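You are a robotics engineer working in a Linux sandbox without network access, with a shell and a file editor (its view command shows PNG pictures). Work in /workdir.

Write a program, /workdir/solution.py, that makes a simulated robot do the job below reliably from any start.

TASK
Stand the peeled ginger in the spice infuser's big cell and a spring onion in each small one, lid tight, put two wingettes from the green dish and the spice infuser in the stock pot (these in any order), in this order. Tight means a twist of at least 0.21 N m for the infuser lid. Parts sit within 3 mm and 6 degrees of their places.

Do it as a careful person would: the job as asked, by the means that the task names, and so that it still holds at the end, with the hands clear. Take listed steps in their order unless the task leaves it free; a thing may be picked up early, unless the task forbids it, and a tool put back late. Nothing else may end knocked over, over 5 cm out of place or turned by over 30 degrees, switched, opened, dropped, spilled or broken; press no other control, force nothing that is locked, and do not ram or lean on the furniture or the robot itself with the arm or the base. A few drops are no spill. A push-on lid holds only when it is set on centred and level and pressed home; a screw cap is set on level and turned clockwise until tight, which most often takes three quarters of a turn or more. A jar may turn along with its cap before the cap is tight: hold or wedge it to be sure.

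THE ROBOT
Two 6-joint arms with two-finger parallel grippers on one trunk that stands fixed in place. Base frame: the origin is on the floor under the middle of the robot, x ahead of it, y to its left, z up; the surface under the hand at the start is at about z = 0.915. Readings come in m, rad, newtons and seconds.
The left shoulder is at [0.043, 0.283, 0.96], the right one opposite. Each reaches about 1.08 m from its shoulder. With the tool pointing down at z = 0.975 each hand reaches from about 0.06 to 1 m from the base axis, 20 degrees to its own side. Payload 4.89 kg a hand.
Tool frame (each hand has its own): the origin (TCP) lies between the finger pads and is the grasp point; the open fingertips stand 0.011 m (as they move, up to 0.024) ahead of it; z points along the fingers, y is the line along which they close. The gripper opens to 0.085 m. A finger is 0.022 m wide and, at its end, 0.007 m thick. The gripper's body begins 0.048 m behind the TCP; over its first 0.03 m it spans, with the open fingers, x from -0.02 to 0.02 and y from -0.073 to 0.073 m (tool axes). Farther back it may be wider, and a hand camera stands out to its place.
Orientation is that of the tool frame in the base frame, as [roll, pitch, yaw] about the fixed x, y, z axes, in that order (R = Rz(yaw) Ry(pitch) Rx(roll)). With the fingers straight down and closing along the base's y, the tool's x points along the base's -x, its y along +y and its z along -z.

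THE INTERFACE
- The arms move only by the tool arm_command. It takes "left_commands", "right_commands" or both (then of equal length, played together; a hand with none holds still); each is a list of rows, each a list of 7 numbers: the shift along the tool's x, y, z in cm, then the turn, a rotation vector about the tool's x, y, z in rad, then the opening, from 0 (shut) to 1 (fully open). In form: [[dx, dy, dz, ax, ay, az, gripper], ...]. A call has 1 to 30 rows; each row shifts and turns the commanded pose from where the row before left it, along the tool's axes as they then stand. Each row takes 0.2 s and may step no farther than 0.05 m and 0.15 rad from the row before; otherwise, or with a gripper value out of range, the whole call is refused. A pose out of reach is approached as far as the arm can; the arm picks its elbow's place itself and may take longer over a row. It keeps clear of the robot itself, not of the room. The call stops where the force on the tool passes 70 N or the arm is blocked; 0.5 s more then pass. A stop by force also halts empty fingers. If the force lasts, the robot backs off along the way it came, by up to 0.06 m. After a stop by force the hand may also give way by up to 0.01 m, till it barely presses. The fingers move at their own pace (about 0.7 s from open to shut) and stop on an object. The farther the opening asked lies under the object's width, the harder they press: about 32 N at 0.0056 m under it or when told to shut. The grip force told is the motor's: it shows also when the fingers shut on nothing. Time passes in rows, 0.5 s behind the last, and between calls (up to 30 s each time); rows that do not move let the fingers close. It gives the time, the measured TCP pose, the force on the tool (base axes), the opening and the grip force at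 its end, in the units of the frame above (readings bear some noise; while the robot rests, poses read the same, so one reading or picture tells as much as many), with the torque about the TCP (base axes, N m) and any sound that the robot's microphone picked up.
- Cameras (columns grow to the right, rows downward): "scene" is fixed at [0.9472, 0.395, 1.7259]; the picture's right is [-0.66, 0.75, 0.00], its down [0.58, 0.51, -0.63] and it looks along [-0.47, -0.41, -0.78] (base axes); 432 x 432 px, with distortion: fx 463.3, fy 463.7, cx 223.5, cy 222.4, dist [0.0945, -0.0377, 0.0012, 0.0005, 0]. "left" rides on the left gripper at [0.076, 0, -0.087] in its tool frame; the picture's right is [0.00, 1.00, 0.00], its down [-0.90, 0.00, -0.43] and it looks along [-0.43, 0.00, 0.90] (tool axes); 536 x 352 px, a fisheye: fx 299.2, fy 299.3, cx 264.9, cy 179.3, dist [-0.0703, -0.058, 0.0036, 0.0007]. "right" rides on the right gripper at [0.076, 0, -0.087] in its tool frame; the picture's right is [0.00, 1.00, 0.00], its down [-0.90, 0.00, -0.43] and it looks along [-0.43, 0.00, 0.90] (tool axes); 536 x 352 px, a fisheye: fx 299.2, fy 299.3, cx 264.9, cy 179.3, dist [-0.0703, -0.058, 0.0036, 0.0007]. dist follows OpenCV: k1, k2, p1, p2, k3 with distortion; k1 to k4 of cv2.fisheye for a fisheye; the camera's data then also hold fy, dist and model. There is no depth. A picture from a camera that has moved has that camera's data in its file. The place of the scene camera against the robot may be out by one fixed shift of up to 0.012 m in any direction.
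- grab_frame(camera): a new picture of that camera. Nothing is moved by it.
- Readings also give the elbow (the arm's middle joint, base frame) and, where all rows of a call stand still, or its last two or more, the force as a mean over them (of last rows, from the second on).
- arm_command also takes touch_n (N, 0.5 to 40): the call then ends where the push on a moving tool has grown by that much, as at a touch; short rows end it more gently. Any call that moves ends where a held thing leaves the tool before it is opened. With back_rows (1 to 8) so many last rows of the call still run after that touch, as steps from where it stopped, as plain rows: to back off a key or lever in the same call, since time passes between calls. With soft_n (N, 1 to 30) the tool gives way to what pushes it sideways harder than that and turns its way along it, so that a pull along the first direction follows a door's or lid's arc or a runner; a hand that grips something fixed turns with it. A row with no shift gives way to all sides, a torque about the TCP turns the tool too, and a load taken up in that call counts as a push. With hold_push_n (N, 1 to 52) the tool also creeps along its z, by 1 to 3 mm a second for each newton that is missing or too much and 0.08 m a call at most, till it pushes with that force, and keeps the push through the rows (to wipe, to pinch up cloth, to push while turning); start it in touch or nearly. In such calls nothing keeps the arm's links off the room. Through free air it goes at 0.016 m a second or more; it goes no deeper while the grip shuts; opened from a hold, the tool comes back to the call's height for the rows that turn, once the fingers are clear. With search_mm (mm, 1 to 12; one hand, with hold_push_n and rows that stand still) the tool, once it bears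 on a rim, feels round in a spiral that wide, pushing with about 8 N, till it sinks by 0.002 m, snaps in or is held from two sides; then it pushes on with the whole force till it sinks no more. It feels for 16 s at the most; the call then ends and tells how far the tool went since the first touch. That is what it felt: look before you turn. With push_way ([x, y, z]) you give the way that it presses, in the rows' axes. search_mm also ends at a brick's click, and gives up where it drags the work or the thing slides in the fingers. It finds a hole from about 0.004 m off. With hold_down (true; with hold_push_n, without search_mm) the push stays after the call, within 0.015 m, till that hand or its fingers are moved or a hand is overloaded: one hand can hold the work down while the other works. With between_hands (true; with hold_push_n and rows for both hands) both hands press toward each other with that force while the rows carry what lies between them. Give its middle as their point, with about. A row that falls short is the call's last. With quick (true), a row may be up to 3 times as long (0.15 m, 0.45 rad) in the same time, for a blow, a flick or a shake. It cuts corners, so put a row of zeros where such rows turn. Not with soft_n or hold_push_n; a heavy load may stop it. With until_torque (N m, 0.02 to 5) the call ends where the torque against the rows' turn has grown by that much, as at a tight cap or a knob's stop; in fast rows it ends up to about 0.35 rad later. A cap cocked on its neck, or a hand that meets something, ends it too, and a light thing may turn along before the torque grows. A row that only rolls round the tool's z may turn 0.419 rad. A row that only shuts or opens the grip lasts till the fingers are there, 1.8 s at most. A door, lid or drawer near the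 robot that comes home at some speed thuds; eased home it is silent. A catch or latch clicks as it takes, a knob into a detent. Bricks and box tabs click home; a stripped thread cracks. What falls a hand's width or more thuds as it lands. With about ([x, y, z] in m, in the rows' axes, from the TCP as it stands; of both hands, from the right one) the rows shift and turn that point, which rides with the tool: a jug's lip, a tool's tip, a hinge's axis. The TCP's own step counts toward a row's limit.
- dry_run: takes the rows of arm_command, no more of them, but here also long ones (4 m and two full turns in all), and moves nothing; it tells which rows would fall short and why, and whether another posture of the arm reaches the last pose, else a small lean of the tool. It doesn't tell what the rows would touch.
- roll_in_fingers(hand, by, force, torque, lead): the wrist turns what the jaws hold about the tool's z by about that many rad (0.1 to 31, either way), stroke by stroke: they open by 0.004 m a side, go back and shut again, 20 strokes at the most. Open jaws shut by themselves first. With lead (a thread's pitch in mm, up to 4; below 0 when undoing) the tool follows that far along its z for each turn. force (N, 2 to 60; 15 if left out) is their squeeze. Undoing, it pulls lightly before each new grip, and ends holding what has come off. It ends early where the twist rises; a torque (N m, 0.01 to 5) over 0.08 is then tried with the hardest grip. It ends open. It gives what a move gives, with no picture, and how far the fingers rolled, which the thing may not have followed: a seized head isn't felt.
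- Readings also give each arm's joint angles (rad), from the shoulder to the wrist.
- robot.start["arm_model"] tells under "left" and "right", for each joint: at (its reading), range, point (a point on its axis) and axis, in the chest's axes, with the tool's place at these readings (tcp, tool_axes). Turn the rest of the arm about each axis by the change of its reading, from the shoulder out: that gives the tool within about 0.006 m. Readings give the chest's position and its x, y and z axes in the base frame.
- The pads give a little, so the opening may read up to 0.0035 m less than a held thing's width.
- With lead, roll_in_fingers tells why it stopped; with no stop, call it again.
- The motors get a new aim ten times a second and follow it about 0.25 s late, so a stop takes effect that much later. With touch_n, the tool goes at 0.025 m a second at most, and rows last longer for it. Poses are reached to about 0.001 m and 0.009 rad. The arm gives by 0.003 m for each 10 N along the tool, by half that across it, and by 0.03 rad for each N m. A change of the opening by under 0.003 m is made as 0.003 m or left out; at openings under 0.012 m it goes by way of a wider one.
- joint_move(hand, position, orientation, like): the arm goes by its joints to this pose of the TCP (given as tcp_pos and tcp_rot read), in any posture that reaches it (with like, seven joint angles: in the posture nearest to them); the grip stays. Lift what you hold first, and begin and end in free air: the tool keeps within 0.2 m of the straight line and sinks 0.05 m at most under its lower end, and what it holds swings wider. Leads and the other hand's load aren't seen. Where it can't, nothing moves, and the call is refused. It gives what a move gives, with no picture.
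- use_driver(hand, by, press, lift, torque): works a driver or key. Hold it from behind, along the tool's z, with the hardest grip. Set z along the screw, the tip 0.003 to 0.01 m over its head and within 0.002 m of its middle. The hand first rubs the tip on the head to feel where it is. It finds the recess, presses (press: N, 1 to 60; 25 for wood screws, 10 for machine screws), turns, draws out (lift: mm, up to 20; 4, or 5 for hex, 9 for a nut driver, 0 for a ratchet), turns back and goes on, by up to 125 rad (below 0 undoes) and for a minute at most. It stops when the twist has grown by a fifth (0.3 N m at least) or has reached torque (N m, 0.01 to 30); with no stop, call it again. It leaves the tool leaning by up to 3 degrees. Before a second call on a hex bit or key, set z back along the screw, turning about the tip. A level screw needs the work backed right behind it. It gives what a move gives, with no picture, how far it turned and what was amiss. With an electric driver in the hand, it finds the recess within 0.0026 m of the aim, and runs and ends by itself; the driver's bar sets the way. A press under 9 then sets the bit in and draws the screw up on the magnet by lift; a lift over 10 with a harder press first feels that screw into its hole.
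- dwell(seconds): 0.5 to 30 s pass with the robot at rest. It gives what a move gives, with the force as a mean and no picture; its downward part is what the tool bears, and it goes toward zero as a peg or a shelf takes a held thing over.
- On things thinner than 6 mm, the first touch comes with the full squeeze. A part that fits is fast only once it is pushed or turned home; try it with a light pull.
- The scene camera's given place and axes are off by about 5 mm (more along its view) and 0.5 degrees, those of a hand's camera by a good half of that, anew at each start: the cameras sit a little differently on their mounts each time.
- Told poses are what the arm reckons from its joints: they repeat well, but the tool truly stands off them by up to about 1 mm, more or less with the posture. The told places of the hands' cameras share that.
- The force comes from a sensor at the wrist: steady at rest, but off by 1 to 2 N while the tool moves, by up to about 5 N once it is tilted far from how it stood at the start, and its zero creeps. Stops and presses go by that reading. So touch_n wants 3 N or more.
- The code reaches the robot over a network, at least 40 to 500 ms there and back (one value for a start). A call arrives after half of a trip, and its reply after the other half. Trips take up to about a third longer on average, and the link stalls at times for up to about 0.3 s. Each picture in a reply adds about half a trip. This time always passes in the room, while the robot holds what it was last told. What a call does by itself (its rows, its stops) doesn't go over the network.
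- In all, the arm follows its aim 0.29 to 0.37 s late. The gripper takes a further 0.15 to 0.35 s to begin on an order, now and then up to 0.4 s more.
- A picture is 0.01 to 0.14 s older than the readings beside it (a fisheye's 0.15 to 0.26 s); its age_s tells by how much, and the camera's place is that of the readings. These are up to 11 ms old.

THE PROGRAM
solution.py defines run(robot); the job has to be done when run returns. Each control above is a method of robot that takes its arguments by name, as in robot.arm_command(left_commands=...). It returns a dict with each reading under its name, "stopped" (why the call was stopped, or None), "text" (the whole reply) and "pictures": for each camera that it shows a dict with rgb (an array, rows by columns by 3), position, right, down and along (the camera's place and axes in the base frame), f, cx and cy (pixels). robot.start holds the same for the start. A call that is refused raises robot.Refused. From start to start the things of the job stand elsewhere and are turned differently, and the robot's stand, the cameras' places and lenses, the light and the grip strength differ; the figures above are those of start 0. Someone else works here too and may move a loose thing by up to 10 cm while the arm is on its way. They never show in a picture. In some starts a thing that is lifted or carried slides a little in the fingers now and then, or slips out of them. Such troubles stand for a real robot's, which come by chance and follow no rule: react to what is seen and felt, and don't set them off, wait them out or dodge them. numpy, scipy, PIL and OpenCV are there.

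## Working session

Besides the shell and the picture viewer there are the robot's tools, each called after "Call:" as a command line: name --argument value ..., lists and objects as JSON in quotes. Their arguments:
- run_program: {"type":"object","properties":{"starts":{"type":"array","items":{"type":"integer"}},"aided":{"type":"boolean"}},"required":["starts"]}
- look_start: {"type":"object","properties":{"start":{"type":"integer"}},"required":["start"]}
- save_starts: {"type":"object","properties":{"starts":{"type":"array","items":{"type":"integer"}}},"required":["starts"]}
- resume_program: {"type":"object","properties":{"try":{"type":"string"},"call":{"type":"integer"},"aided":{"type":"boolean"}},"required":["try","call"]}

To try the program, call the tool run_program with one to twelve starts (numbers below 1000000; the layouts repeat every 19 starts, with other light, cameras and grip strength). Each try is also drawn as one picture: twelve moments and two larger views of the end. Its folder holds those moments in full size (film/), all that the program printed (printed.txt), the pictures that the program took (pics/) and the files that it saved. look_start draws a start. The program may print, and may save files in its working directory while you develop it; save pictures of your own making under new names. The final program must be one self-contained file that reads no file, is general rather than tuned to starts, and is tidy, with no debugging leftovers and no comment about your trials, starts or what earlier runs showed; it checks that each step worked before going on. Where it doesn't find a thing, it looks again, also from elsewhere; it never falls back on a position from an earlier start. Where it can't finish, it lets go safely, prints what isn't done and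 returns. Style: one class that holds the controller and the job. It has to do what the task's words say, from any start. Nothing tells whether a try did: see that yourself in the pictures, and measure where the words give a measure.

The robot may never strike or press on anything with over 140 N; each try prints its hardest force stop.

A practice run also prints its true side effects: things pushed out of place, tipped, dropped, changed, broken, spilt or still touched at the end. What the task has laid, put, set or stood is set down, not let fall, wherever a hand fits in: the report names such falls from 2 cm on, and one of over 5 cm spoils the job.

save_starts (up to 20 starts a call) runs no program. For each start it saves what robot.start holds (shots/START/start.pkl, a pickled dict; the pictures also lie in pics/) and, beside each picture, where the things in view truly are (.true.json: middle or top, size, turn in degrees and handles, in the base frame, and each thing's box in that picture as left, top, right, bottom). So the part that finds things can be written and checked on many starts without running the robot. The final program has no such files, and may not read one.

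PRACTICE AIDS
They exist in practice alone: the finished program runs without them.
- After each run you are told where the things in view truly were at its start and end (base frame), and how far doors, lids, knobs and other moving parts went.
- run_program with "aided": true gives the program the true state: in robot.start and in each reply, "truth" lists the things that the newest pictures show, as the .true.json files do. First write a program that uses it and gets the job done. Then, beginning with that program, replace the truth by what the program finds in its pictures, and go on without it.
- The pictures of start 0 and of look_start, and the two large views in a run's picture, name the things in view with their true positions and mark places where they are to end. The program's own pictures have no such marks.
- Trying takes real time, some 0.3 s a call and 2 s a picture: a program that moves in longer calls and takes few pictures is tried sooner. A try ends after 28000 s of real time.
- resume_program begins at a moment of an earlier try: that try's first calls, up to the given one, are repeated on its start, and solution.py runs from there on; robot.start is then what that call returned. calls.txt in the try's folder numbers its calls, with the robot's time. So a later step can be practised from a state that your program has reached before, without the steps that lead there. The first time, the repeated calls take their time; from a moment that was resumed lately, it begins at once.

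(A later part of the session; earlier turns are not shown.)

```bash
cd /workdir && cat dev/p2_vision.py
```

```text
# ---------------------------------------------------------------- cameras

def mounted(view, mount):
    """The view with its camera shifted and turned by mount, in the camera's own axes."""
    return Record(**{**vars(view), 'origin': view.origin + view.axes @ mount[:3],
                     'axes': view.axes @ turned(mount[3:])})


def make_view(picture, tuning, tool=None):
    """A picture with its camera, its colour measures and the pixels that no finger hides."""
    axes = np.array([picture[name] for name in ('right', 'down', 'along')]).T
    colour = cv2.GaussianBlur(np.asarray(picture['rgb'], np.float32), (0, 0), 0.7)
    red, green, blue = np.log(colour + 4).transpose(2, 0, 1)
    view = Record(origin=np.array(picture['position'], float),
                  axes=Rotation.from_matrix(axes).as_matrix(),
                  matrix=np.array([[picture['f'], 0, picture['cx']],
                                   [0, picture['fy'], picture['cy']], [0, 0, 1]], float),
                  dist=np.array(picture['dist'], float), fisheye=picture['model'] == 'fisheye',
                  light=np.log(colour.mean(2) + 8), warm=red - green - tuning.cast[0],
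                  tint=2 * green - red - blue - tuning.cast[1], tool=tool)
    view = mounted(view, tuning.mount)
    rows, columns = np.indices(red.shape)
    view.clear = np.float32(np.hypot(columns - picture['cx'], rows - picture['cy'])
                            < 0.85 * picture['f'])
    if tool is not None:
        tip, half = fingertip(tool.opening), tool.opening / 2
        boxes = [((-0.013, 0.013), (half - 0.001, half + 0.01), (tip + 0.001, tip - 0.05)),
                 ((-0.02, 0.02), (half - 0.004, half + 0.04), (tip - 0.036, -0.05)),
                 ((-0.02, 0.02), (0, 0.078), (-0.04, -0.075))]
        for box, side in product(boxes, (-1, 1)):
            corners = np.array(list(product(*box))) * [1, side, 1]
            pixels = project(view, tool.position + corners @ tool.axes.T)
            cv2.fillConvexPoly(view.clear, cv2.convexHull(np.int32(pixels.round())), 0)
    return view


def project(view, points):
    x, y, z = np.moveaxis((points - view.origin) @ view.axes, -1, 0)
    k = view.dist
    if view.fisheye:
        radius = np.hypot(x, y) + 1e-12
        angle = np.minimum(np.arctan2(radius, z), 1.2)
        scale = angle * np.polyval([*k[::-1], 1], angle ** 2) / radius
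        u, v = x * scale, y * scale
    else:
        x, y = x / z, y / z
        square = np.minimum(x * x + y * y, 1.0)
        scale = np.polyval([k[4], k[1], k[0], 1], square)
        u = x * scale + 2 * k[2] * x * y + k[3] * (square + 2 * x * x)
        v = y * scale + 2 * k[3] * x * y + k[2] * (square + 2 * y * y)
    return np.stack([u, v], -1) * np.diag(view.matrix)[:2] + view.matrix[:2, 2]


def on_plane(view, pixels, z):
    undistort = cv2.fisheye.undistortPoints if view.fisheye else cv2.undistortPoints
    flat = undistort(np.array(pixels, float).reshape(-1, 1, 2), view.matrix, view.dist)[:, 0]
    rays = np.c_[flat, np.ones(len(flat))] @ view.axes.T
    return view.origin + rays * (z - view.origin[2]) / np.minimum(rays[:, 2:], -0.05)


def sample(image, pixels):
    flat = pixels.reshape(-1, 2)
    values = ndimage.map_coordinates(np.asarray(image, np.float32), flat.T[::-1], order=1)
    return values.reshape(pixels.shape[:-1])


def grain_matches(views, centre, reach):
    """Pixel pairs at which two views show the same patch of the counter's grain."""
    step, half = 0.0008, 16
    points = grid(centre, COUNTER, 0.14, step)
    grains, usable, matches = [], [], []
    for view in views:
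        pixels = project(view, points)
        light = sample(view.light, pixels)
        grain = cv2.GaussianBlur(light, (0, 0), 0.8) - cv2.GaussianBlur(light, (0, 0), 5)
        grains.append(np.clip(grain, -0.15, 0.15))
        usable.append(ndimage.minimum_filter(sample(view.clear, pixels), 2 * half + 9) > 0.9)
    wide = half + reach
    ticks = range(wide, len(points) - wide, 20)
    for i, j in combinations(range(len(views)), 2):
        first, second = [], []
        for r, c in product(ticks, ticks):
            if not (usable[i][r, c] and usable[j][r, c]):
                continue
            fit = cv2.matchTemplate(grains[j][r - wide:r + wide + 1, c - wide:c + wide + 1],
                                    grains[i][r - half:r + half + 1, c - half:c + half + 1],
                                    cv2.TM_CCOEFF_NORMED)
            u, v = np.unravel_index(fit.argmax(), fit.shape)
            if fit[u, v] > 0.55 and 0 < min(u, v) and max(u, v) < 2 * reach:
                fine = [(a - b) / (2 * (a + b - 2 * m) - 1e-9)
                        for a, m, b in (fit[u - 1:u + 2, v], fit[u, v - 1:v + 2])]
                first.append(points[r, c])
                second.append(points[r, c] + at(np.add([u, v], fine) - reach, 0) * step)
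        if first:
            matches.append((i, project(views[i], np.array(first)),
                            j, project(views[j], np.array(second))))
    return matches


def find_mount(views, centre):
    """How a hand camera truly sits: the correction that makes its views of the counter agree."""
    def misfit(mount):
        moved = [mounted(view, mount) for view in views]
        apart = [on_plane(moved[i], a, COUNTER) - on_plane(moved[j], b, COUNTER)
                 for i, a, j, b in matches]
        return np.r_[np.concatenate(apart)[:, :2].ravel(), np.repeat(mount, 100) * 0.03]

    mount = np.zeros(6)
    for reach, scale in ((22, 0.0015), (4, 0.0003)):
        matches = grain_matches([mounted(view, mount) for view in views], centre, reach)
        if sum(len(match[1]) for match in matches) < 60:
            return None
        fit = least_squares(misfit, mount, loss='cauchy', f_scale=scale, x_scale=0.003, gtol=None)
        mount = fit.x
    return mount if np.median(np.abs(fit.fun)) < 0.0006 else None


# ---------------------------------------------------------------- finding things by colour

def find_cast(view, board):
    """By how much the camera's colours are off, going by the cream white of the board."""
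    pixels = project(view, grid(board.xy, BOARD, 0.055, 0.005))
    pixels = pixels[sample(view.clear, pixels) > 0.9]
    return np.median([sample(view.warm, pixels), sample(view.tint, pixels)], 1) - [0.16, 0.14]


def colour_of(view, kind):
    """A picture that is positive where the view has the colour of that kind of thing."""
    warm, tint = view.warm, view.tint
    bright = view.light - np.percentile(view.light[view.clear > 0], 30)
    tests = {'onion': (tint - warm - 0.3, 0.2 - warm, tint + 2.4 * warm),
             'ginger': (tint - 0.32, warm - 0.2),
             'dish': (tint - 0.3, 0.1 - warm, 0.7 - tint - 2 * warm),
             'board': (bright - 0.75, 0.3 - tint, 0.38 - warm),
             'canister': (warm - 0.75, -0.3 - tint),
             'wingette': (bright - 0.5, warm - 0.4 * tint - 0.22, 0.9 - warm)}
    return np.min(tests[kind], 0)


def colour_share(views, kind, points):
    """For each point, the share of the views that show it and have that colour there."""
    seen, hits = 0.0, 0.0
    for view in views:
        pixels = project(view, points)
        seen = seen + sample(view.clear, pixels)
        hits = hits + sample(view.clear * (colour_of(view, kind) > 0), pixels)
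    return hits / np.maximum(seen, 1)


def find_slab(views, kind, z, sides):
    """The flat rectangular thing of that colour and size: its middle and its corners."""
    points = grid((0.7, 0.1), z, 0.45, 0.002)
    mask = np.uint8(colour_share(views, kind, points) > 0.45)
    mask = cv2.morphologyEx(mask, cv2.MORPH_OPEN, np.ones((3, 3)))
    found = []
    for edge in cv2.findContours(mask, cv2.RETR_EXTERNAL, cv2.CHAIN_APPROX_SIMPLE)[0]:
        box = cv2.minAreaRect(np.float32(points[edge[:, 0, 1], edge[:, 0, 0], :2]))
        misfit = np.abs(np.sort(box[1]) - np.sort(sides)).max()
        if misfit < 0.03:
            found.append(Record(xy=np.array(box[0]), corners=cv2.boxPoints(box), misfit=misfit))
    return min(found, key=lambda slab: slab.misfit, default=None)


def inset(slab, xy):
    """How far the point lies inside the slab's edge."""
    return cv2.pointPolygonTest(slab.corners, (float(xy[0]), float(xy[1])), True)


def find_canister(views, near):
    """The tall red salt canister, which the hands have to keep clear of."""
    layers = np.array([grid(near, z, 0.3, 0.004) for z in np.linspace(BOARD, CANISTER_TOP, 8)])
    share = ndimage.gaussian_filter(colour_share(views, 'canister', layers).mean(0), 5)
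    best = np.unravel_index(share.argmax(), share.shape)
    if share[best] < 0.3:
        return None
    return Record(kind='canister', xy=layers[0][best][:2], spine=np.zeros(2), radius=0.048,
                  top=CANISTER_TOP)


def blobs(view, kind):
    """Patches of that colour, each with its middle and its extent in 32 directions."""
    score = cv2.resize(np.minimum(colour_of(view, kind), view.clear - 0.1), None, fx=2, fy=2)
    mask = cv2.morphologyEx(np.uint8(score > 0), cv2.MORPH_OPEN,
                            cv2.getStructuringElement(cv2.MORPH_ELLIPSE, (7, 7)))
    ways = circle(1, count=32)[:, :2]
    well_clear = ndimage.minimum_filter(view.clear, 3, mode='constant')
    for edge in cv2.findContours(mask, cv2.RETR_EXTERNAL, cv2.CHAIN_APPROX_NONE)[0]:
        if cv2.contourArea(edge) > 120:
            pixels = edge[:, 0] / 2 - 0.25
            yield Record(middle=pixels.mean(0), ways=ways, extent=(pixels @ ways.T).max(0),
                         whole=sample(well_clear, pixels).min() > 0.5)


def outline_misfit(view, blob, points):
    """By how many pixels the points stand out over the blob, in each direction."""
    return (project(view, points) @ blob.ways.T).max(0) - blob.extent


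def fit_piece(view, blob, kind, tilt, yaw, ground):
    """The piece with that tilt whose outline comes nearest to the blob's."""
    def pose(x):
        axes = turned(UP * x[2]) @ turned([0, tilt, 0])
        return at(x, level) - axes[:, 2] * shape.height / 2, axes

    def misfit(x):
        foot, axes = pose(x)
        return np.r_[outline_misfit(view, blob, foot + edges @ axes.T) + x[3], 2 * x[3]]

    shape, edges = SHAPES[kind], outline(kind)
    rise = shape.radii[0] if tilt else shape.height / 2
    level = ground(on_plane(view, blob.middle, BOARD + rise)[0]) + rise
    middle = on_plane(view, blob.middle, level)[0]
    fit = least_squares(misfit, [*middle[:2], yaw, 0], loss='soft_l1', max_nfev=25,
                        x_scale=[0.001, 0.001, 0.1, 1])
    pixel = np.linalg.norm(middle - view.origin) / view.matrix[0, 0]
    return make_thing(kind, *pose([*fit.x[:2], wrap(fit.x[2], np.pi)]),
                      misfit=pixel * np.sqrt(np.mean(fit.fun ** 2)))


def find_pieces(view, kind, ground):
    """Pieces of ginger or onion, standing or lying; ground(xy) is the height under them."""
    pieces = [min((fit_piece(view, blob, kind, tilt, yaw, ground)
                   for tilt, yaw in product((0, np.pi / 2), (0.0, 1.0, 2.0))),
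                  key=lambda piece: piece.misfit * (1 + piece.tilt / 3))
              for blob in blobs(view, kind) if blob.whole]
    return [piece for piece in pieces if piece.misfit < 0.0016]


def find_foot(view, load):
    """Where the foot of a held piece truly is, in the tool frame."""
    def misfit(x, blob):
        points = load.foot + at(x, 0) + outline(load.kind) @ load.axes.T
        apart = outline_misfit(view, blob, tool.position + points @ tool.axes.T)
        return np.r_[apart[blob.ways[:, 1] < -0.3] + x[2], x[2]]

    tool = view.tool
    expected = project(view, tool.position + tool.axes @ load.foot)
    fits = [least_squares(misfit, np.zeros(3), args=(blob,), x_scale=[0.001, 0.001, 1])
            for blob in blobs(view, load.kind) if np.linalg.norm(blob.middle - expected) < 70]
    feet = [load.foot + at(fit.x, 0) for fit in fits if fit.cost < 25 and abs(fit.x[1]) < 0.005]
    return min(feet, key=np.linalg.norm, default=None)


def find_wingettes(view, near, half, ground):
    """Wingettes round a place, the most wingette-like first."""
    step, (long, wide) = 0.001, SHAPES['wingette'].radii
    points = grid(near, ground(near) + SHAPES['wingette'].height / 2, half + 0.05, step)
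    flesh = np.float32(colour_share([view], 'wingette', points))
    offsets = grid((0, 0), 0, 0.052, step)[..., :2]
    yaws = np.radians(np.arange(-90, 90, 4))
    scores = []
    for yaw in yaws:
        along, across = offsets @ heading(yaw), offsets @ heading(yaw + np.pi / 2)
        body = np.abs(along / long) ** 2.4 + np.abs(across / wide) ** 2.4 < 1
        halo = (np.hypot(along / (long + 0.012), across / (wide + 0.012)) < 1) & ~body
        scores.append(cv2.filter2D(flesh, -1, np.float32(body / body.sum() - halo / halo.sum())))
    best_yaws = yaws[np.argmax(scores, 0)]
    return [make_thing('wingette', at(points[spot], ground(points[spot])),
                       turned(UP * best_yaws[spot]), score=score)
            for spot, score in peaks(np.max(scores, 0), 25, 0.55) if gap(points[spot], near) < half]


def heap_in_pot(view, pot):
    """A function that tells, from 0 to 1, how much meat shows at points in the pot."""
    step, half = 0.002, 0.13
    points = grid(pot.xy, POT_FLOOR + 0.025, half, step)
    pixels = project(view, points)
    meat = ndimage.gaussian_filter(sample(view.light + 2 * view.warm - view.tint / 2, pixels), 1)
    inside = np.linalg.norm(points[..., :2] - pot.xy, axis=-1) < 0.105
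    heap = np.interp(meat, np.percentile(meat[inside], [45, 95]), [0, 1]) * inside
    return lambda places: sample(heap, (places[..., 1::-1] - pot.xy[::-1] + half) / step)


# ---------------------------------------------------------------- finding things by their edges

def peaks(score, apart, least):
    """Local maxima over least with their scores, the highest first."""
    tops = np.argwhere((score == ndimage.maximum_filter(score, 2 * apart + 1)) & (score > least))
    return sorted(((tuple(top), score[tuple(top)]) for top in tops), key=lambda peak: -peak[1])


def ring_places(views, near, half, z, inner, outer, step):
    """Middles of level rings whose edges lie between two radii, the clearest first."""
    points = grid(near, z, half + outer, step)
    offsets = grid((0, 0), 0, outer + step, step)
    radius = np.hypot(offsets[..., 0], offsets[..., 1])
    twice = 2 * np.arctan2(offsets[..., 1], offsets[..., 0])
    band = (radius >= inner) & (radius <= outer)
    total = 0.0
    for view in views:
        pixels = project(view, points)
        dx, dy = np.gradient(cv2.GaussianBlur(sample(view.light, pixels), (0, 0), 0.7))
        weight = ndimage.minimum_filter(sample(view.clear, pixels), 5) / (dx ** 2 + dy ** 2 + 0.002)
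        score = sum(cv2.filter2D(part * weight, -1, np.float32(wave * band / band.sum()),
                                 borderType=cv2.BORDER_CONSTANT)
                    for part, wave in ((dx ** 2 - dy ** 2, np.cos(twice)),
                                       (2 * dx * dy, np.sin(twice))))
        slack = 2 * round((0.003 if view.fisheye else 0.015) / step) + 1
        total = total + 0.8 * ndimage.maximum_filter(score, slack) + 0.2 * score
    return [points[spot][:2] for spot, _ in peaks(total, round(0.015 / step), 0.1)]


def contrast(view, points, others):
    """How much lighter points are than others, between -1 and 1, and 0 where hidden."""
    first, second = project(view, points), project(view, others)
    shown = sample(view.clear, first) * sample(view.clear, second) > 0.99
    return np.tanh((sample(view.light, first) - sample(view.light, second)) / 0.3) * shown


def climb(score, guess, steps):
    """The nearby maximum of score and its value."""
    simplex = np.vstack([guess, guess + np.diag(steps)])
    fit = minimize(lambda x: -score(x), guess, method='Nelder-Mead',
                   options={'initial_simplex': simplex, 'xatol': 1e-4, 'fatol': 1e-4})
    return fit.x, -fit.fun


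def divider_score(view, xy, yaws):
    """How clearly the dividers show as light lines, for each of these yaws of the infuser."""
    angles = np.add.outer(yaws, np.radians([-90, -30, 30, 90]))
    ways = np.stack([np.cos(angles), np.sin(angles), 0 * angles], -1)[..., None, :]
    spokes = at(xy, DIVIDERS) + ways * np.linspace(0.005, 0.021, 17)[:, None]
    aside = np.cross(UP, ways) * 0.0017
    left, right = contrast(view, spokes, spokes + aside), contrast(view, spokes, spokes - aside)
    return (np.minimum(left, right) + left + right).mean(-1) @ [0.15, 0.35, 0.35, 0.15] / 3


def fit_infuser(view, guess):
    """The open infuser by its rim and dividers; yaw points to the middle small cell."""
    def rim_score(x):
        crest = at(x, RIM) + circle(0.0255, count=72)
        return np.mean([contrast(view, crest, at(x, RIM) + circle(radius, count=72))
                        for radius in (0.0231, 0.0279)])

    centre, rim = climb(rim_score, max(spots(guess, 0.003, 0.0015), key=rim_score), [0.001] * 2)
    yaws, hubs = np.radians(np.arange(-180, 180, 2)), spots(centre, 0.0014, 0.0007)
    scores = np.array([divider_score(view, hub, yaws) for hub in hubs])
    hub, yaw = np.unravel_index(scores.argmax(), scores.shape)
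    x, dividers = climb(lambda x: divider_score(view, x, x[2]), np.r_[hubs[hub], yaws[yaw]],
                        [0.0005, 0.0005, 0.02])
    return make_thing('infuser', at((centre + x[:2]) / 2, COUNTER), turned(UP * x[2]),
                      rim=rim, dividers=dividers)


def find_infuser(view, near, half):
    places = ring_places([view], near, half, RIM, 0.023, 0.028, 0.0008)[:3]
    fits = (fit_infuser(view, xy) for xy in places)
    return next((fit for fit in fits if fit.rim > 0.3 and fit.dividers > 0.15), None)


def cell_content(view, infuser, cell):
    """How far the top of the piece in that cell is off its place, and how far turned; or None."""
    def edge(x, margin):
        ring = circle(np.add(SHAPES[cell.kind].radii, margin))
        return at(x, DIVIDERS) + ring @ turned(UP * (infuser.yaw + x[2])).T

    place = cell_place(infuser, cell)
    x, score = climb(lambda x: contrast(view, edge(x, -0.0008), edge(x, 0.0008)).mean(),
                     np.r_[place, 0], [0.001, 0.001, 0.05])
    if score < 0.15 or colour_share([view], cell.kind, edge(x, -0.003)).mean() < 0.6:
        return None
    return Record(off=gap(x, place), turn=x[2] if cell.kind == 'ginger' else 0.0, score=score)


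def lid_score(view, foot, axes):
    """How well the edges of the skirt and the knob show for a lid in that pose."""
    total = 0.0
    for radius, height, weight in ((LID_RADIUS, SKIRT_HEIGHT, 0.65),
                                   (KNOB_RADIUS, SHAPES['lid'].height - 0.001, 0.35)):
        inner, outer = (foot + circle(radius + d, height, 72) @ axes.T for d in (-0.0008, 0.0008))
        total += weight * np.mean(np.abs(contrast(view, inner, outer)) ** 0.7)
    return total


def find_lid(views, near, half, floor):
    """The lid, knob up, at about that height. With two views, also its height and tilt."""
    def score(x):
        axes = turned([x[3], x[4], 0])
        foot = x[:3] - axes[:, 2] * SKIRT_HEIGHT
        return np.mean([lid_score(view, foot, axes) for view in views])

    z = floor + SKIRT_HEIGHT
    fits = []
    for xy in ring_places(views[-1:], near, half, z, 0.028, 0.032, 0.0008)[:2]:
        sight = (at(xy, z) - views[-1].origin) / (z - views[-1].origin[2])
        if len(views) == 1:
            starts = spots(xy, 0.003, 0.001)
            start = max(starts, key=lambda x: score(np.r_[x, z, 0, 0]))
            x, value = climb(lambda x: score(np.r_[x, z, 0, 0]), start, [0.001] * 2)
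            fits.append((np.r_[x, z, 0, 0], value))
            continue
        tilts = np.vstack([[0, 0], circle(0.23, count=8)[:, :2]])
        starts = [max((np.r_[spot + sight * rise, tilt] for rise in (-0.008, -0.003, 0.0)
                       for spot in grid(xy, z, 0.0015, 0.0015).reshape(-1, 3)), key=score)
                  for tilt in tilts]
        for start in [starts[0]] + sorted(starts[1:], key=score)[-2:]:
            fits.append(climb(score, start, [0.001, 0.001, 0.002, 0.05, 0.05]))
    x, value = max(fits, key=lambda fit: fit[1], default=(None, 0))
    if value < 0.4:
        return None
    axes = turned([x[3], x[4], 0])
    return make_thing('lid', x[:3] - axes[:, 2] * SKIRT_HEIGHT, axes, score=value)


def find_pot(views, near, half):
    """The stock pot by its rim, as the last view shows it."""
    def rim_score(x):
        rings = [at(x, POT_RIM) + circle(radius, count=180)
                 for radius in np.arange(0.118, 0.131, 0.002)]
        return np.abs(contrast(views[-1], np.array(rings[:-1]), np.array(rings[1:]))).mean()

    places = ring_places(views, near, half, POT_RIM, 0.119, 0.129, 0.002)
    if not places:
        return None
    xy, score = climb(rim_score, places[0], [0.002, 0.002])
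    if score < 0.12:
        return None
    return Record(kind='pot', xy=xy, spine=np.zeros(2), radius=0.13, top=POT_RIM, score=score)
```

```bash
cd /workdir && head -c 29000 dev/p3_job.py
```

```text
# ---------------------------------------------------------------- the controller and the job

class Cook:
    """Drives both arms through the job. A step that fails raises RuntimeError and is redone."""

    def __init__(self, robot):
        self.robot = robot
        self.reading = robot.start
        self.aim = {hand: self.tool(hand) for hand in HANDS}
        self.load = dict.fromkeys(HANDS)
        self.tuning = {camera: Record(mount=np.zeros(6), cast=np.zeros(2))
                       for camera in (*HANDS, 'scene')}
        self.things = []
        self.board = self.dish = self.bench = None

    # ------------------------------------------------------------ moving

    def tool(self, hand):
        return Record(position=np.array(self.reading[f'{hand}_tcp_pos'], float),
                      axes=Rotation.from_euler('xyz', self.reading[f'{hand}_tcp_rot']).as_matrix(),
                      opening=self.reading[f'{hand}_grip_width'])

    def play(self, hand, poses, **options):
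        """Step through the poses. Returns False if a touch or twist that was asked for ended it."""
        aim = self.aim[hand]
        grip = float(np.clip(aim.opening / WIDE_OPEN, 0, 1))
        for first in range(0, len(poses), 30):
            part = [(aim.position, aim.axes)] + poses[first:first + 30]
            rows = [[*((end - start) @ axes * 100).tolist(), *turn_between(axes, new).tolist(), grip]
                    for (start, axes), (end, new) in zip(part, part[1:])]
            self.reading = self.robot.arm_command(**{f'{hand}_commands': rows}, **options)
            aim.position, aim.axes = part[-1]
            if self.reading['stopped']:
                break
        tool, stopped = self.tool(hand), self.reading['stopped']
        # Rows are relative, so the aim is tracked here and drawn gently toward the readings.
        if 'hold_push_n' in options:
            tool.position[2] -= ARM_GIVE * self.reading[f'{hand}_force'][2]
        if stopped or 'hold_push_n' in options:
            aim.position = at(aim.position, tool.position[2])
        shift, turn = tool.position - aim.position, turn_between(aim.axes, tool.axes)
        astray = np.linalg.norm(shift) > 0.004 or np.linalg.norm(turn) > 0.03
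        share = 1.0 if astray or 'measured' in (stopped or '') else 0.2
        aim.position, aim.axes = aim.position + share * shift, aim.axes @ turned(share * turn)
        if stopped and 'asked' not in stopped:
            raise RuntimeError(stopped)
        return not stopped

    def move(self, hand, *legs, **options):
        """Follow straight legs, each as (position, axes, length of a row), pausing at corners."""
        last, poses = (self.aim[hand].position, self.aim[hand].axes), []
        for position, axes, step in legs:
            if np.allclose(position, last[0], atol=1e-4) and np.allclose(axes, last[1], atol=1e-3):
                continue
            poses += poses[-1:] + path(hand, last, (position, axes), step)
            last = poses[-1]
        return self.play(hand, poses or [last], **options)

    def go(self, hand, position, axes):
        """Cross to a pose, rising as far as it takes to clear what stands on the way."""
        aim, balls = self.aim[hand], self.balls(hand)
        ends = [(aim.position, aim.axes), (position, axes)]
        wanted = np.min([clearances(hand, balls, *end, self.things) for end in ends], 0)
        wanted = np.minimum(wanted - 0.003, 0.014)
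        for height in np.arange(min(max(aim.position[2], position[2]), CRUISE), 1.26, 0.015):
            start, end = [within_reach(hand, at(place, max(place[2], height)), turn)
                          for place, turn in ends]
            if all((clearances(hand, balls, *pose, self.things) > wanted).all()
                   for pose in path(hand, start, end, 0.01)):
                break
        step = 0.025 if self.load[hand] else 0.04
        self.move(hand, (*start, 0.015), (*end, step), (position, axes, 0.02))
        self.check_load(hand)

    def lower(self, hand, position, axes, touch=4, careful=0.012):
        """Go straight down to a pose, slowly at the end. Returns how far above it a touch came."""
        top = self.aim[hand].position[2]
        self.move(hand, (at(position, top), axes, 0.005),
                  (at(position, min(position[2] + careful, top)), axes, 0.005),
                  (position, axes, 0.002), touch_n=touch)
        return self.tool(hand).position[2] - position[2]

    def rise(self, hand, by):
        self.move(hand, (self.aim[hand].position + UP * by, self.aim[hand].axes, 0.012))

    def park(self, hand):
        self.go(hand, np.array([0.36, 0.4 if hand == 'left' else -0.4, 1.16]), tool_axes(0.0))

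    def azimuth(self, hand, xy):
        return posture(hand, at(xy, CRUISE), tool_axes(0.0)).azimuth

    def choose(self, hand, options, ignore=None):
        """The best of the options, with a liking for those that need little turning."""
        for option in options:
            option.cost += 0.1 * np.linalg.norm(option.axes - self.aim[hand].axes)
        return best_option(hand, options, [thing for thing in self.things if thing is not ignore])

    # ------------------------------------------------------------ looking

    def ground(self, xy):
        if inset(self.board, xy) > 0:
            return BOARD
        return DISH_FLOOR if inset(self.dish, xy) > 0 else COUNTER

    def known(self, kind):
        return next((thing for thing in self.things if thing.kind == kind), None)

    def note(self, thing):
        """Remember where a thing is, in place of what was known of it."""
        reach = 0.022 if thing.kind in (*PIECES, 'wingette') else np.inf
        self.things = [thing] + [other for other in self.things
                                 if other.kind != thing.kind or gap(other.xy, thing.xy) > reach]
        return thing

    def forget(self, thing):
        self.note(thing)
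        del self.things[0]

    def look(self, camera):
        picture = self.robot.grab_frame(camera=camera)['pictures'][camera]
        return make_view(picture, self.tuning[camera], self.tool(camera) if camera in HANDS else None)

    def look_at(self, hand, target, distance, turn=0.0):
        """View a point from above, from as near to that distance and direction as the arm can."""
        options = []
        wanted = yaw_and_lean(self.aim[hand].axes)[0] + turn
        back = at(heading(self.azimuth(hand, target)), 0)
        for yaw, lean, short in product(all_round(12), (0.26, 0.5, 0.0), (0.0, 0.05, 0.1, 0.2)):
            axes = tool_axes(yaw, -lean * heading(yaw))
            position = target - axes @ (HAND_CAMERA + np.array([-0.26, 0, 0.97]) * distance)
            options.append(Record(positions=[position - short * back], axes=axes,
                                  balls=hand_balls(WIDE_OPEN),
                                  cost=30 * short + 3 * abs(lean - 0.26) + 0.3 * abs(wrap(yaw - wanted))))
        option = self.choose(hand, options)
        if option is None:
            raise RuntimeError('a place to look from is out of reach')
        self.aim[hand].opening = WIDE_OPEN
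        self.go(hand, option.positions[0], option.axes)
        return self.look(hand)

    def spot(self, view, kind, near, half):
        """Note the things of that kind round a place in the view, and return the nearest."""
        if kind in PIECES:
            infuser = self.known('infuser')
            found = [piece for piece in find_pieces(view, kind, self.ground)
                     if infuser is None or gap(piece.xy, infuser.xy) > 0.03]
        elif kind == 'wingette':
            found = find_wingettes(view, near, half, self.ground)
        elif kind == 'infuser':
            found = [find_infuser(view, near, half)]
        elif kind == 'lid':
            found = [find_lid([view], near, half, self.ground(near))]
        else:
            lid = find_lid([view], near, half, LID_TIGHT)
            found = [lid and make_thing(kind, at(lid.xy, COUNTER), np.eye(3))]
        found = [self.note(thing) for thing in found if thing]
        return min((thing for thing in found if gap(thing.xy, near) < 1.5 * half),
                   key=lambda thing: gap(thing.xy, near), default=None)

    def seek(self, hand, kind, *likely):
        """Look for a thing at the likely places, then all over the work area from two sides."""
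        places = [*likely, self.board.xy, self.bench, self.dish.xy,
                  (self.bench + self.known('pot').xy) / 2, self.bench + [0, 0.2],
                  (self.board.xy + self.known('pot').xy) / 2]
        for (distance, turn), place in product([(0.26, 0.0), (0.3, 1.6)], places):
            view = self.look_at(hand, at(place, BOARD), distance, turn)
            thing = self.spot(view, kind, place, 0.13)
            if thing:
                return thing
        raise RuntimeError(f'the {kind} is not to be seen')

    def survey(self):
        """Find the board, the dish, the pot and what stands round them."""
        views = [make_view(picture, self.tuning[camera], self.tool(camera) if camera in HANDS else None)
                 for camera, picture in self.robot.start['pictures'].items() if camera == 'scene']
        self.park('right')
        dish = find_slab(views, 'dish', DISH_FLOOR + 0.004, (0.125, 0.135))
        middles = [dish.xy - [0.14, 0.1]] if dish else []
        for middle in middles + list(spots((0.6, 0.1), 0.12, 0.12)):
            view = self.look_at('left', at(middle, COUNTER), 0.4)
            self.board = find_slab([view], 'board', BOARD, (0.13, 0.18))
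            self.dish = find_slab([view], 'dish', DISH_FLOOR + 0.004, (0.125, 0.135)) or dish
            pot = find_pot(views, middle + [0.1, -0.35], 0.25)
            if self.board and self.dish and pot:
                break
            views = [self.look('scene')]
        else:
            raise RuntimeError('the board, the dish or the pot is not to be seen')
        self.things = [thing for thing in (pot, find_canister(views + [view], self.dish.xy)) if thing]
        self.tuning['left'].cast += find_cast(view, self.board)
        self.bench = np.array([min(pot.xy[0] - 0.31, self.board.xy[0] - 0.18), 0.0])
        self.rings = ring_places(views + [view], middle, 0.3, RIM, 0.022, 0.029, 0.0015)[:4]

    def calibrate(self, hand):
        """Find how the hand's camera sits on its mount, from views of the bare counter."""
        views, azimuth = [], self.azimuth(hand, self.bench)
        self.aim[hand].opening = WIDE_OPEN
        for x, y, z, yaw, lean in [(0.0, 0.08, 0.16, 0.7, 0.0), (-0.02, -0.08, 0.15, 0.7, -0.3),
                                   (0.04, 0.0, 0.12, -0.9, 0.2), (-0.02, 0.0, 0.125, -2.4, 0.0),
                                   (0.0, 0.05, 0.13, -1.6, 0.0), (0.03, -0.04, 0.14, 0.0, 0.0)]:
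            self.go(hand, at(self.bench + [x, y], COUNTER + z),
                    tool_axes(azimuth + yaw, lean * heading(azimuth + yaw)))
            views.append(self.look(hand))
            mount = find_mount(views, self.bench) if len(views) >= 4 else None
            if mount is not None:
                self.tuning[hand].mount += mount
                return

    # ------------------------------------------------------------ gripping

    def balls(self, hand):
        load = self.load[hand]
        if load is None:
            return hand_balls(max(self.aim[hand].opening, self.tool(hand).opening))
        points = load.foot + outline(load.kind, 12) @ load.axes.T
        return np.vstack([hand_balls(load.width + 0.012), np.c_[points, np.full(24, 0.001)]])

    def set_fingers(self, hand, opening):
        self.aim[hand].opening = opening
        self.move(hand)

    def holds(self, hand, width):
        return self.reading[f'{hand}_grasp_force'] > 3 and abs(self.tool(hand).opening - width) < 0.006

    def check_load(self, hand):
        load = self.load[hand]
        if load and not self.holds(hand, load.width):
            raise RuntimeError(f'the {load.kind} slipped out of the fingers')

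    def grip(self, hand, width, gently=False):
        for opening in (width - 0.0035, width - 0.007) if gently else (0.0, 0.0):
            self.set_fingers(hand, opening)
            if self.holds(hand, width):
                return
        raise RuntimeError('the fingers did not get a hold')

    def let_go(self, hand, by=0.012):
        opening = min(self.tool(hand).opening + by, WIDE_OPEN)
        self.load[hand] = None
        for _ in range(3):
            self.set_fingers(hand, opening)
            if self.tool(hand).opening > opening - 0.004:
                return

    def plan_grasp(self, hand, thing, cost=None):
        options = grasps(thing)
        for option in options if cost else ():
            option.cost += cost(option)
        return self.choose(hand, options, ignore=thing)

    def pick(self, hand, thing, cost=None):
        """Look at the thing from close by until it is where it was expected, then grip it."""
        settled = False
        for _ in range(6):
            grasp = self.plan_grasp(hand, thing, cost)
            if grasp is None:
                raise RuntimeError(f'the {hand} hand cannot get at the {thing.kind}')
            position, lookout = grasp.positions
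            if settled and np.allclose(grasp.axes, self.aim[hand].axes, atol=0.2):
                break
            self.aim[hand].opening = grasp.opening
            self.go(hand, lookout, grasp.axes)
            self.forget(thing)
            seen = self.spot(self.look(hand), thing.kind, thing.xy, 0.025)
            settled = seen is not None and gap(seen.xy, thing.xy) < 0.008
            thing = seen or self.seek(hand, thing.kind, thing.xy)
        else:
            raise RuntimeError(f'the {thing.kind} does not stay in one place')
        short = self.lower(hand, position, grasp.axes)
        if short > 0.005:
            raise RuntimeError(f'the fingers met something on their way to the {thing.kind}')
        if self.reading['stopped']:
            self.rise(hand, 0.002)
        self.grip(hand, grasp.width, gently=thing.kind in (*PIECES, 'wingette'))
        self.forget(thing)
        tool = self.tool(hand)
        foot = (grasp.thing.foot - at(position, tool.position[2])) @ grasp.axes
        self.load[hand] = Record(kind=thing.kind, width=grasp.width, foot=foot,
                                 axes=grasp.axes.T @ grasp.thing.axes)
        return self.load[hand]

    def free_places(self, kind):
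        """Places where a thing may be set down, the handiest first."""
        if kind == 'wingette':
            places = [xy for xy in spots(self.board.xy, 0.06, 0.02) if inset(self.board, xy) > 0.042]
        else:
            places = [self.bench + [x, y] for x in (0, -0.03, 0.03) for y in np.arange(-4, 8) * 0.03]
            places = [xy for xy in places if inset(self.board, xy) < -0.05]
        return sorted(places, key=lambda xy: gap(xy, self.bench))

    def set_down(self, hand, cost=lambda yaw: 0.0):
        """Stand the load on a free place and let go of it."""
        load, options = self.load[hand], []
        for xy, yaw in product(self.free_places(load.kind), wrap(all_round(16))):
            foot = at(xy, self.ground(xy))
            position, axes = placing(load, foot, yaw)
            crowd = sum(max(0.05 + thing.radius - gap(xy, thing.xy), 0) for thing in self.things)
            options.append(Record(positions=[position, position + UP * 0.05], axes=axes, foot=foot,
                                  balls=self.balls(hand),
                                  cost=10 * gap(xy, self.bench) + 100 * crowd + cost(yaw)))
        option = self.choose(hand, options)
        if option is None:
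            raise RuntimeError(f'there is no room for the {load.kind}')
        self.go(hand, option.positions[0] + UP * 0.022, option.axes)
        self.lower(hand, option.positions[0] - UP * 0.006, option.axes, touch=3, careful=0.018)
        self.check_load(hand)
        self.let_go(hand, 0.016)
        self.rise(hand, 0.04)
        return self.note(make_thing(load.kind, option.foot, option.axes @ load.axes))

    def seat(self, hand, position, axes, depth):
        """Lower the load into a fit of that depth; where it lands on an edge, feel round."""
        for shift in np.vstack([np.zeros(3), circle(0.0014, count=6)[[0, 3, 1, 4, 2, 5]],
                                circle(0.0028, count=10)]):
            self.move(hand, (at(position + shift, self.aim[hand].position[2]), axes, 0.005),
                      (position + shift + UP * max(depth - 0.01, 0), axes, 0.0015),
                      (position + shift, axes, 0.004), touch_n=3)
            self.check_load(hand)
            if self.tool(hand).position[2] < position[2] + 0.45 * depth:
                return
            self.rise(hand, 0.004)
        raise RuntimeError(f'the {self.load[hand].kind} does not go into its place')

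    # ------------------------------------------------------------ filling the infuser

    def bring_infuser(self):
        """Stand the infuser on the free counter, where both hands can get at it."""
        view = self.look_at('left', at(self.board.xy, BOARD), 0.26)
        for kind in (*PIECES, 'lid'):
            self.spot(view, kind, self.board.xy, 0.13)
        infuser = self.seek('left', 'infuser', *self.rings)
        azimuth = self.azimuth('left', self.bench)

        def unturnable(grasp):
            roll = wrap(yaw_and_lean(grasp.axes)[0] - grasp.thing.yaw - azimuth)
            return max(abs(roll) - 2.6, 0)

        self.pick('left', infuser, unturnable)
        self.set_down('left', cost=abs)

    def view_infuser(self):
        """A close view of the open infuser, and its pose in that view."""
        for _ in range(3):
            infuser = self.known('infuser')
            yaw = self.azimuth('left', infuser.xy) + 0.6
            self.aim['left'].opening = WIDE_OPEN
            self.go('left', at(infuser.xy + 0.05 * heading(yaw), RIM + 0.05), tool_axes(yaw))
            view = self.look('left')
            seen = self.spot(view, 'infuser', infuser.xy, 0.02)
            if seen:
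                return view, seen
            self.seek('left', 'infuser', infuser.xy)
        raise RuntimeError('the infuser does not stay in one place')

    def fill(self, cell):
        """Fetch a piece and stand it in the cell."""
        piece = self.known(cell.kind) or self.seek('left', cell.kind)
        yaw = self.known('infuser').yaw
        azimuth = self.azimuth('left', self.known('infuser').xy)

        def unturnable(grasp):
            roll = wrap(yaw_and_lean(grasp.axes)[0] - grasp.thing.yaw + yaw - azimuth)
            return 5.0 * (cell.kind == 'ginger' and abs(roll) > 2.7)

        load = self.pick('left', piece, unturnable)
        if load.axes[2, 2] > -0.999:
            load = self.pick('left', self.set_down('left'), unturnable)
        if cell.kind == 'onion':
            load.axes = tool_axes(cell.bearing).T

        def over_cell(height):
            infuser = self.known('infuser')
            return placing(load, at(cell_place(infuser, cell), height), infuser.yaw)

        position, axes = over_cell(RIM + 0.007)
        self.go('left', position - 0.022 * axes[:, 0], axes)
        view = self.look('left')
        load.foot = find_foot(view, load)
        if load.foot is None or not self.spot(view, 'infuser', self.known('infuser').xy, 0.02):
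            load.foot = UP * (fingertip(load.width) + SHAPES[load.kind].pinch)
            raise RuntimeError(f'the {cell.kind} or the infuser is not where it should be')
        position, axes = over_cell(RIM)
        deepest = at(position, RIM + 0.002 + fingertip(load.width))
        self.seat('left', deepest, axes, position[2] - deepest[2])
        self.let_go('left')
        self.rise('left', 0.02)

    def fill_infuser(self):
        for _ in range(len(CELLS) + 3):
            view, infuser = self.view_infuser()
            empty = [cell for cell in CELLS if not cell_content(view, infuser, cell)]
            if not empty:
                return
            self.fill(empty[0])
        raise RuntimeError('a cell is still empty')

    # ------------------------------------------------------------ closing it

    def twist(self, by, step, **options):
        """Turn the left hand about its own axis, clockwise as seen from above."""
        aim = self.aim['left']
        angles = np.linspace(0, by, int(abs(by) / step) + 2)[1:]
        return self.play('left', [(aim.position, aim.axes @ turned(UP * a)) for a in angles], **options)

    def put_lid_on(self):
        """Set the lid on the infuser and run it down the thread by its knob."""
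        lid = self.known('lid') or self.seek('left', 'lid')
        load = self.pick('left', lid)
        if -LID_RADIUS - 0.005 < inset(self.board, self.aim['left'].position) < 0.008:
            load = self.pick('left', self.set_down('left'))
        infuser = self.known('infuser')
        axes = tool_axes(self.azimuth('left', infuser.xy) + 2.6)
        self.go('left', at(infuser.xy, RIM + 0.009) - axes @ (load.foot + [0.05, 0, 0]), axes)
        view = self.look('left')
        foot = view.tool.position + view.tool.axes @ load.foot
        lid = find_lid([view], foot, 0.006, foot[2])
        infuser = self.spot(view, 'infuser', infuser.xy, 0.02)
        if lid is None or infuser is None:
            raise RuntimeError('the lid or the infuser is not where it should be')
        load.foot = (lid.foot - view.tool.position) @ view.tool.axes
        self.seat('left', at(infuser.xy, LID_LOOSE - 0.001) - axes @ load.foot, axes, 0.007)
        self.load['left'] = None
        self.forget(infuser)
        self.note(make_thing('closed infuser', infuser.foot, np.eye(3)))
        self.twist(5.2, 0.25, hold_push_n=10, until_torque=0.25)
        self.rise('left', 10 * ARM_GIVE)
        self.let_go('left')
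        self.twist(-5.2, 0.3)
        self.grip('left', 2 * KNOB_RADIUS)
        self.twist(4.4, 0.25, hold_push_n=12, until_torque=0.25)
        self.rise('left', 12 * ARM_GIVE)
        self.let_go('left')
        self.rise('left', 0.04)

    def view_closed(self, hand, yaw):
        """Where the closed infuser stands, seen from close above."""
        for _ in range(3):
            closed = self.known('closed infuser')
            self.aim[hand].opening = WIDE_OPEN
            self.go(hand, at(closed.xy + 0.01 * heading(yaw), closed.top + 0.055), tool_axes(yaw))
            seen = self.spot(self.look(hand), closed.kind, closed.xy, 0.02)
            if seen:
                return seen
            self.seek(hand, closed.kind, closed.xy)
        raise RuntimeError('the infuser does not stay in one place')

    def tighten(self):
        """Hold the infuser from the side and twist the lid by its skirt until it is tight."""
        closed = self.view_closed('left', -np.pi / 2)
        self.go('left', at(closed.xy + [0, 0.16], CRUISE + 0.05), self.aim['left'].axes)
        azimuth = 0.0
        for _ in range(20):
            axes = tool_axes(azimuth - np.pi / 2, 1.31 * heading(azimuth + np.pi / 2))
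            position = at(closed.xy, COUNTER + 0.033) - 0.005 * axes[:, 2]
            azimuth = posture('right', position, axes).azimuth
        self.aim['right'].opening = WIDE_OPEN
        self.go('right', position + [-0.03, -0.15, 0.16], tool_axes(azimuth - np.pi / 2))
        self.go('right', position + UP * 0.085, axes)
        if self.lower('right', position, axes, touch=7) > 0.003:
            raise RuntimeError('the right hand met something beside the infuser')
        self.grip('right', 2 * SHAPES['infuser'].radii[0])
        closed = self.view_closed('left', azimuth - np.pi / 2 + 0.4)
        axes = self.aim['left'].axes
        for _ in range(14):
            if self.lower('left', at(closed.xy, LID_TIGHT + 0.0195), axes, touch=6) > 0.003:
                raise RuntimeError('the left hand met something beside the lid')
            idle = self.reading['left_moment'][2]
            self.grip('left', 2 * LID_RADIUS)
            self.twist(0.7, 0.04, until_torque=TIGHT)
            self.twist(0.1, 0.03)
            borne = self.reading['left_moment'][2] - idle
            self.let_go('left', 0.02)
            if borne > TIGHT:
                break
        else:
            raise RuntimeError('the lid does not come tight')
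        print(f'The lid bears a twist of {borne:.2f} N m.')
        self.rise('left', 0.07)
        self.let_go('right', 0.03)
        self.park('left')
        self.rise('right', 0.1)
        self.go('right', position + [-0.03, -0.15, 0.16], tool_axes(azimuth - np.pi / 2))

    # ------------------------------------------------------------ the pot

    def view_pot(self):
        """The pot as it stands now, and a view into it."""
        for turn in (0.0, 0.0, 1.0, 1.0):
            pot = self.known('pot')
            view = self.look_at('right', at(pot.xy, POT_FLOOR), 0.41, turn)
            seen = find_pot([view], pot.xy, 0.12)
            if seen and gap(self.note(seen).xy, pot.xy) < 0.04:
                return view, seen
        raise RuntimeError('the pot is not to be seen')

    def lower_into_pot(self, option):
        """Carry the load over the rim and down until it rests. Returns its height over the floor."""
        bottom, top = option.positions
        self.go('right', top, option.axes)
        height = self.lower('right', bottom - UP * 0.005, option.axes, careful=0.055) - 0.005
        self.check_load('right')
        return height

    def leave_pot(self, option):
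        self.let_go('right')
        self.move('right', (option.positions[1], option.axes, 0.012))

    def stow_infuser(self):
        """Stand the infuser on the pot's floor, where the least meat lies."""
        view, pot = self.view_pot()
        heap, options = heap_in_pot(view, pot), []
        sole = np.vstack([circle(radius, count=12)[:, :2] for radius in (0.012, 0.02, 0.027)])
        places = sorted(spots(pot.xy, 0.03, 0.003), key=lambda xy: heap(xy + sole).mean())
        for grasp in grasps(make_thing('closed infuser', at(places[0], POT_FLOOR), np.eye(3))):
            grasp.positions[1] = grasp.positions[0] + UP * (POT_RIM + 0.018 - POT_FLOOR)
            options.append(grasp)
        option = self.choose('right', options)
        if option is None:
            raise RuntimeError('the pot is out of reach')
        closed = self.known('closed infuser') or self.seek('right', 'closed infuser', self.bench)
        self.pick('right', closed, lambda grasp: 1000 * abs(grasp.axes[2, 0] - option.axes[2, 0]))
        if self.lower_into_pot(option) > 0.004:
            aim = self.aim['right']
            stir = np.vstack([circle(0.003, count=12), circle(0.005, count=12), np.zeros((4, 3))])
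            self.play('right', [(aim.position + shift, aim.axes) for shift in stir], hold_push_n=5)
        if self.tool('right').position[2] > option.positions[0][2] + 0.008:
            raise RuntimeError('the infuser does not come down to the floor of the pot')
        self.leave_pot(option)
        self.note(option.thing)

    def stow_wingette(self):
        """Pass a wingette from the dish to the right hand by way of the board, and lay it in the pot."""
        pot = self.known('pot')
        loose = [thing for thing in self.things if thing.kind == 'wingette']
        wingette = min(loose, key=lambda thing: gap(thing.xy, self.bench), default=None)
        if wingette is None or inset(self.board, wingette.xy) < 0:
            self.park('right')
            self.pick('left', wingette or self.seek('left', 'wingette', self.dish.xy))
            azimuth = self.azimuth('right', self.board.xy)
            wingette = self.set_down('left', cost=lambda yaw: abs(wrap(yaw - azimuth, np.pi)))
            self.park('left')
        view, pot = self.view_pot()
        heap, options = heap_in_pot(view, pot), []
        view = self.look_at('right', at(self.board.xy, BOARD), 0.26)
        self.tuning['right'].cast += find_cast(view, self.board)
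        load = self.pick('right', wingette)
        balls = self.balls('right')
        sole = load.foot + np.vstack([outline('wingette', 12)[:12] * k for k in (0.5, 1)]) @ load.axes.T
        places = pot.xy + np.vstack([circle(radius, count=18)[:, :2] for radius in (0.058, 0.07)])
        for yaw, lean in product(all_round(12), spots((0, 0), 0.36, 0.12)):
            axes = tool_axes(yaw, lean)
            under = (sole - load.foot) @ axes.T
            meat = heap(places[:, None] + under[:, :2]).mean(1)
            for xy, share in zip(places, meat):
                bottom = at(xy, POT_FLOOR - under[:, 2].min()) - axes @ load.foot
                options.append(Record(positions=[bottom, bottom + UP * (POT_RIM + 0.018 - POT_FLOOR)],
                                      axes=axes, balls=balls, cost=5 * share - 100 * under[:, 2].min()))
        option = self.choose('right', options)
        if option is None:
            raise RuntimeError('there is no room for the wingette in the pot')
        if
```

```bash
cd /workdir && tail -c +29001 dev/p3_job.py; cat dev/p4_dev.py; cat dev/mk.sh; cat dev/ed.py
```

```text
 self.lower_into_pot(option) > 0.06:
            raise RuntimeError('the wingette does not come down into the pot')
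        self.leave_pot(option)

    # ------------------------------------------------------------ the whole job

    def free_hands(self):
        """After a failed step, set down what is still held and draw the hands back."""
        for hand in HANDS:
            load = self.load[hand]
            if load and self.holds(hand, load.width):
                self.rise(hand, 0.03)
                self.set_down(hand)
            else:
                self.let_go(hand)
                self.rise(hand, max(CRUISE - self.aim[hand].position[2], 0))

    def attempt(self, step):
        for _ in range(5):
            try:
                step()
                return True
            except (RuntimeError, self.robot.Refused) as trouble:
                print(f'Trying again: {trouble}.')
            try:
                self.free_hands()
            except (RuntimeError, self.robot.Refused) as trouble:
                print(f'While freeing the hands: {trouble}.')
        return False

    def run(self):
        steps = [('finding the things', self.survey),
                 ('checking the left camera', lambda: self.calibrate('left')),
                 ('bringing the infuser', self.bring_infuser),
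                 ('filling the infuser', self.fill_infuser),
                 ('putting the lid on', self.put_lid_on),
                 ('tightening the lid', self.tighten),
                 ('checking the right camera', lambda: self.calibrate('right')),
                 ('putting the infuser in the pot', self.stow_infuser),
                 ('putting the first wingette in the pot', self.stow_wingette),
                 ('putting the second wingette in the pot', self.stow_wingette),
                 ('drawing the hands back', lambda: self.park('right'))]
        for done, (_, step) in enumerate(steps):
            if not self.attempt(step):
                print('Not done:', ', '.join(name for name, _ in steps[done:]))
                return


def run(robot):
    Cook(robot).run()


import pickle, time, traceback, inspect
np.set_printoptions(precision=4, suppress=True, linewidth=200, legacy='1.25')
class Rec:
    def __init__(s, robot):
        s.r = robot; s.start = robot.start; s.Refused = robot.Refused; s.truth = robot.start.get('truth'); s.n = 0
    def __getattr__(s, name):
        def call(**kw):
            r = getattr(s.r, name)(**kw); s.n += 1
            if r.get('truth'): s.truth = r['truth']
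            if name == 'grab_frame': s.pic = r['pictures'][kw['camera']]
            extra = [l for l in r['text'].split('\n') if l and not l.startswith(('left', 'right', 'chest', 'time', 'stopped in'))] if name != 'grab_frame' else []
            if extra: print('     TEXT', s.n, extra)
            return r
        return call
class Dev(Cook):
    shots = []; states = {}
    def say(s, *a): print(f'[{s.robot.n} {s.reading["time"]:.0f}s]', *a)
    def true(s, thing):
        name = {'ginger': 'peeled ginger piece', 'onion': 'spring onion piece', 'lid': 'infuser lid', 'infuser': 'spice infuser', 'closed infuser': 'spice infuser', 'wingette': 'wingette', 'pot': 'stock pot'}[thing.kind]
        T = [t for t in s.robot.truth or [] if t['name'] == name and 'centre' in t]
        if not T: return ''
        t = min(T, key=lambda t: gap(t['centre'], thing.xy))
        return f"err {np.round((thing.xy - t['centre'][:2]) * 1000, 1)} true z {t['centre'][2]} yaw {t.get('yaw')} tilt {t.get('tilt')}"
    def look(s, camera):
        v = super().look(camera)
        s.shots.append(dict(pic=s.robot.pic, tool=v.tool and vars(v.tool), mount=s.tuning[camera].mount.copy(), cast=s.tuning[camera].cast.copy(), truth=s.robot.truth, cam=camera, n=s.robot.n,
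            load=s.load.get(camera) and dict(vars(s.load[camera])), tag='/'.join(f.function for f in inspect.stack()[1:7] if f.function not in ('look_at', 'attempt', 'run', '<lambda>', 'inner'))))
        return v
    def spot(s, view, kind, near, half):
        t = super().spot(view, kind, near, half)
        s.say('  spot', kind, t and (t.xy, 'yaw', round(np.degrees(t.yaw)), 'tilt', round(t.tilt, 2), {k: round(float(getattr(t, k)), 4) for k in ('rim', 'dividers', 'score', 'misfit') if hasattr(t, k)}, s.true(t)))
        if kind == 'infuser' and t and not s.load['left']: print('        cells', [(lambda r: r and (round(r.off * 1000, 1), round(np.degrees(r.turn)), round(float(r.score), 2)))(cell_content(view, t, c)) for c in CELLS])
        return t
    def play(s, hand, poses, **o):
        try: return super().play(hand, poses, **o)
        finally:
            r = s.reading
            if o or r['stopped'] or len(poses) == 1:
                s.say('    ', hand, [f.function for f in inspect.stack()[1:3]], len(poses), o, 'off', np.round((s.tool(hand).position - poses[-1][0]) * 1000, 1), 'z', r[hand + '_tcp_pos'][2], 'F', r[hand + '_force'], 'Mz', r[hand + '_moment'][2], 'w', r[hand + '_grip_width'], r[hand + '_grasp_force'], (r['stopped'] or '')[10:75])
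            elif np.linalg.norm(s.tool(hand).position - poses[-1][0]) > 0.003: s.say('   SHORT', hand, s.tool(hand).position, poses[-1][0])
    def choose(s, hand, options, ignore=None):
        t = time.process_time(); o = super().choose(hand, options, ignore); f = inspect.stack()[1].function
        if f != 'look_at' or o is None: s.say('  choose', f, hand, o and (o.positions[0], yaw_and_lean(o.axes), 'cost', round(o.cost, 2), 'gap', round(clearances(hand, o.balls, o.positions[0], o.axes, [x for x in s.things if x is not ignore]).min(), 4)), f'{time.process_time() - t:.1f}s')
        return o
    def calibrate(s, hand):
        super().calibrate(hand); s.say('mount', hand, s.tuning[hand].mount * 1000, 'cast', s.tuning[hand].cast, [(t.kind, t.xy) for t in s.things], s.board.xy, s.dish.xy, s.bench)
    def seat(s, hand, position, axes, depth):
        s.say('  seat foot', s.load[hand].foot * 1000); super().seat(hand, position, axes, depth)
    def attempt(s, step):
        s.say('STEP', step.__name__)
        s.states[s.robot.n] = pickle.dumps({k: v for k, v in vars(s).items() if k not in ('robot', 'reading')})
        return super().attempt(step)
def run(robot):
    d = Dev(Rec(robot))
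    try: d.run()
    except Exception: print(traceback.format_exc())
    pickle.dump(d.shots, open('shots.pkl', 'wb')); pickle.dump(d.states, open('states.pkl', 'wb'))
#!/bin/bash
cd /workdir
if [ "$1" = final ]; then cat dev/p1_head.py dev/p2_vision.py dev/p3_job.py > solution.py; else cat dev/p1_head.py dev/p2_vision.py dev/p3_job.py dev/p4_dev.py $2 > solution.py; fi
python3 -c "import ast;ast.parse(open('solution.py').read())" && python3 -m pyflakes solution.py 2>/dev/null; wc -l solution.py
import re
class F:
    def __init__(s,n): s.p='/workdir/dev/'+{1:'p1_head.py',2:'p2_vision.py',3:'p3_job.py',4:'p4_dev.py'}[n]; s.s=open(s.p).read()
    def __enter__(s): return s
    def __exit__(s,t,*a):
        if t is None: open(s.p,'w').write(s.s)
    def rep(s,a,b,n=1):
        assert s.s.count(a)==n,(s.s.count(a),a); s.s=s.s.replace(a,b)
    def fn(s,name,new):
        m=re.search(r'^def '+name+r'\(.*?(?=^\n\n(def |# ---|class |\Z))',s.s,re.S|re.M)
        s.s=s.s[:m.start()]+(new.strip('\n')+'\n' if new else '')+s.s[m.end()+(0 if new else 2):]
    def me(s,name,new):
        m=re.search(r'^    def '+name+r'\(self.*?(?=^\n(    def |    # ---|\ndef ))',s.s,re.S|re.M)
        s.s=s.s[:m.start()]+(new.strip('\n')+'\n' if new else '')+s.s[m.end()+(0 if new else 1):]
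```

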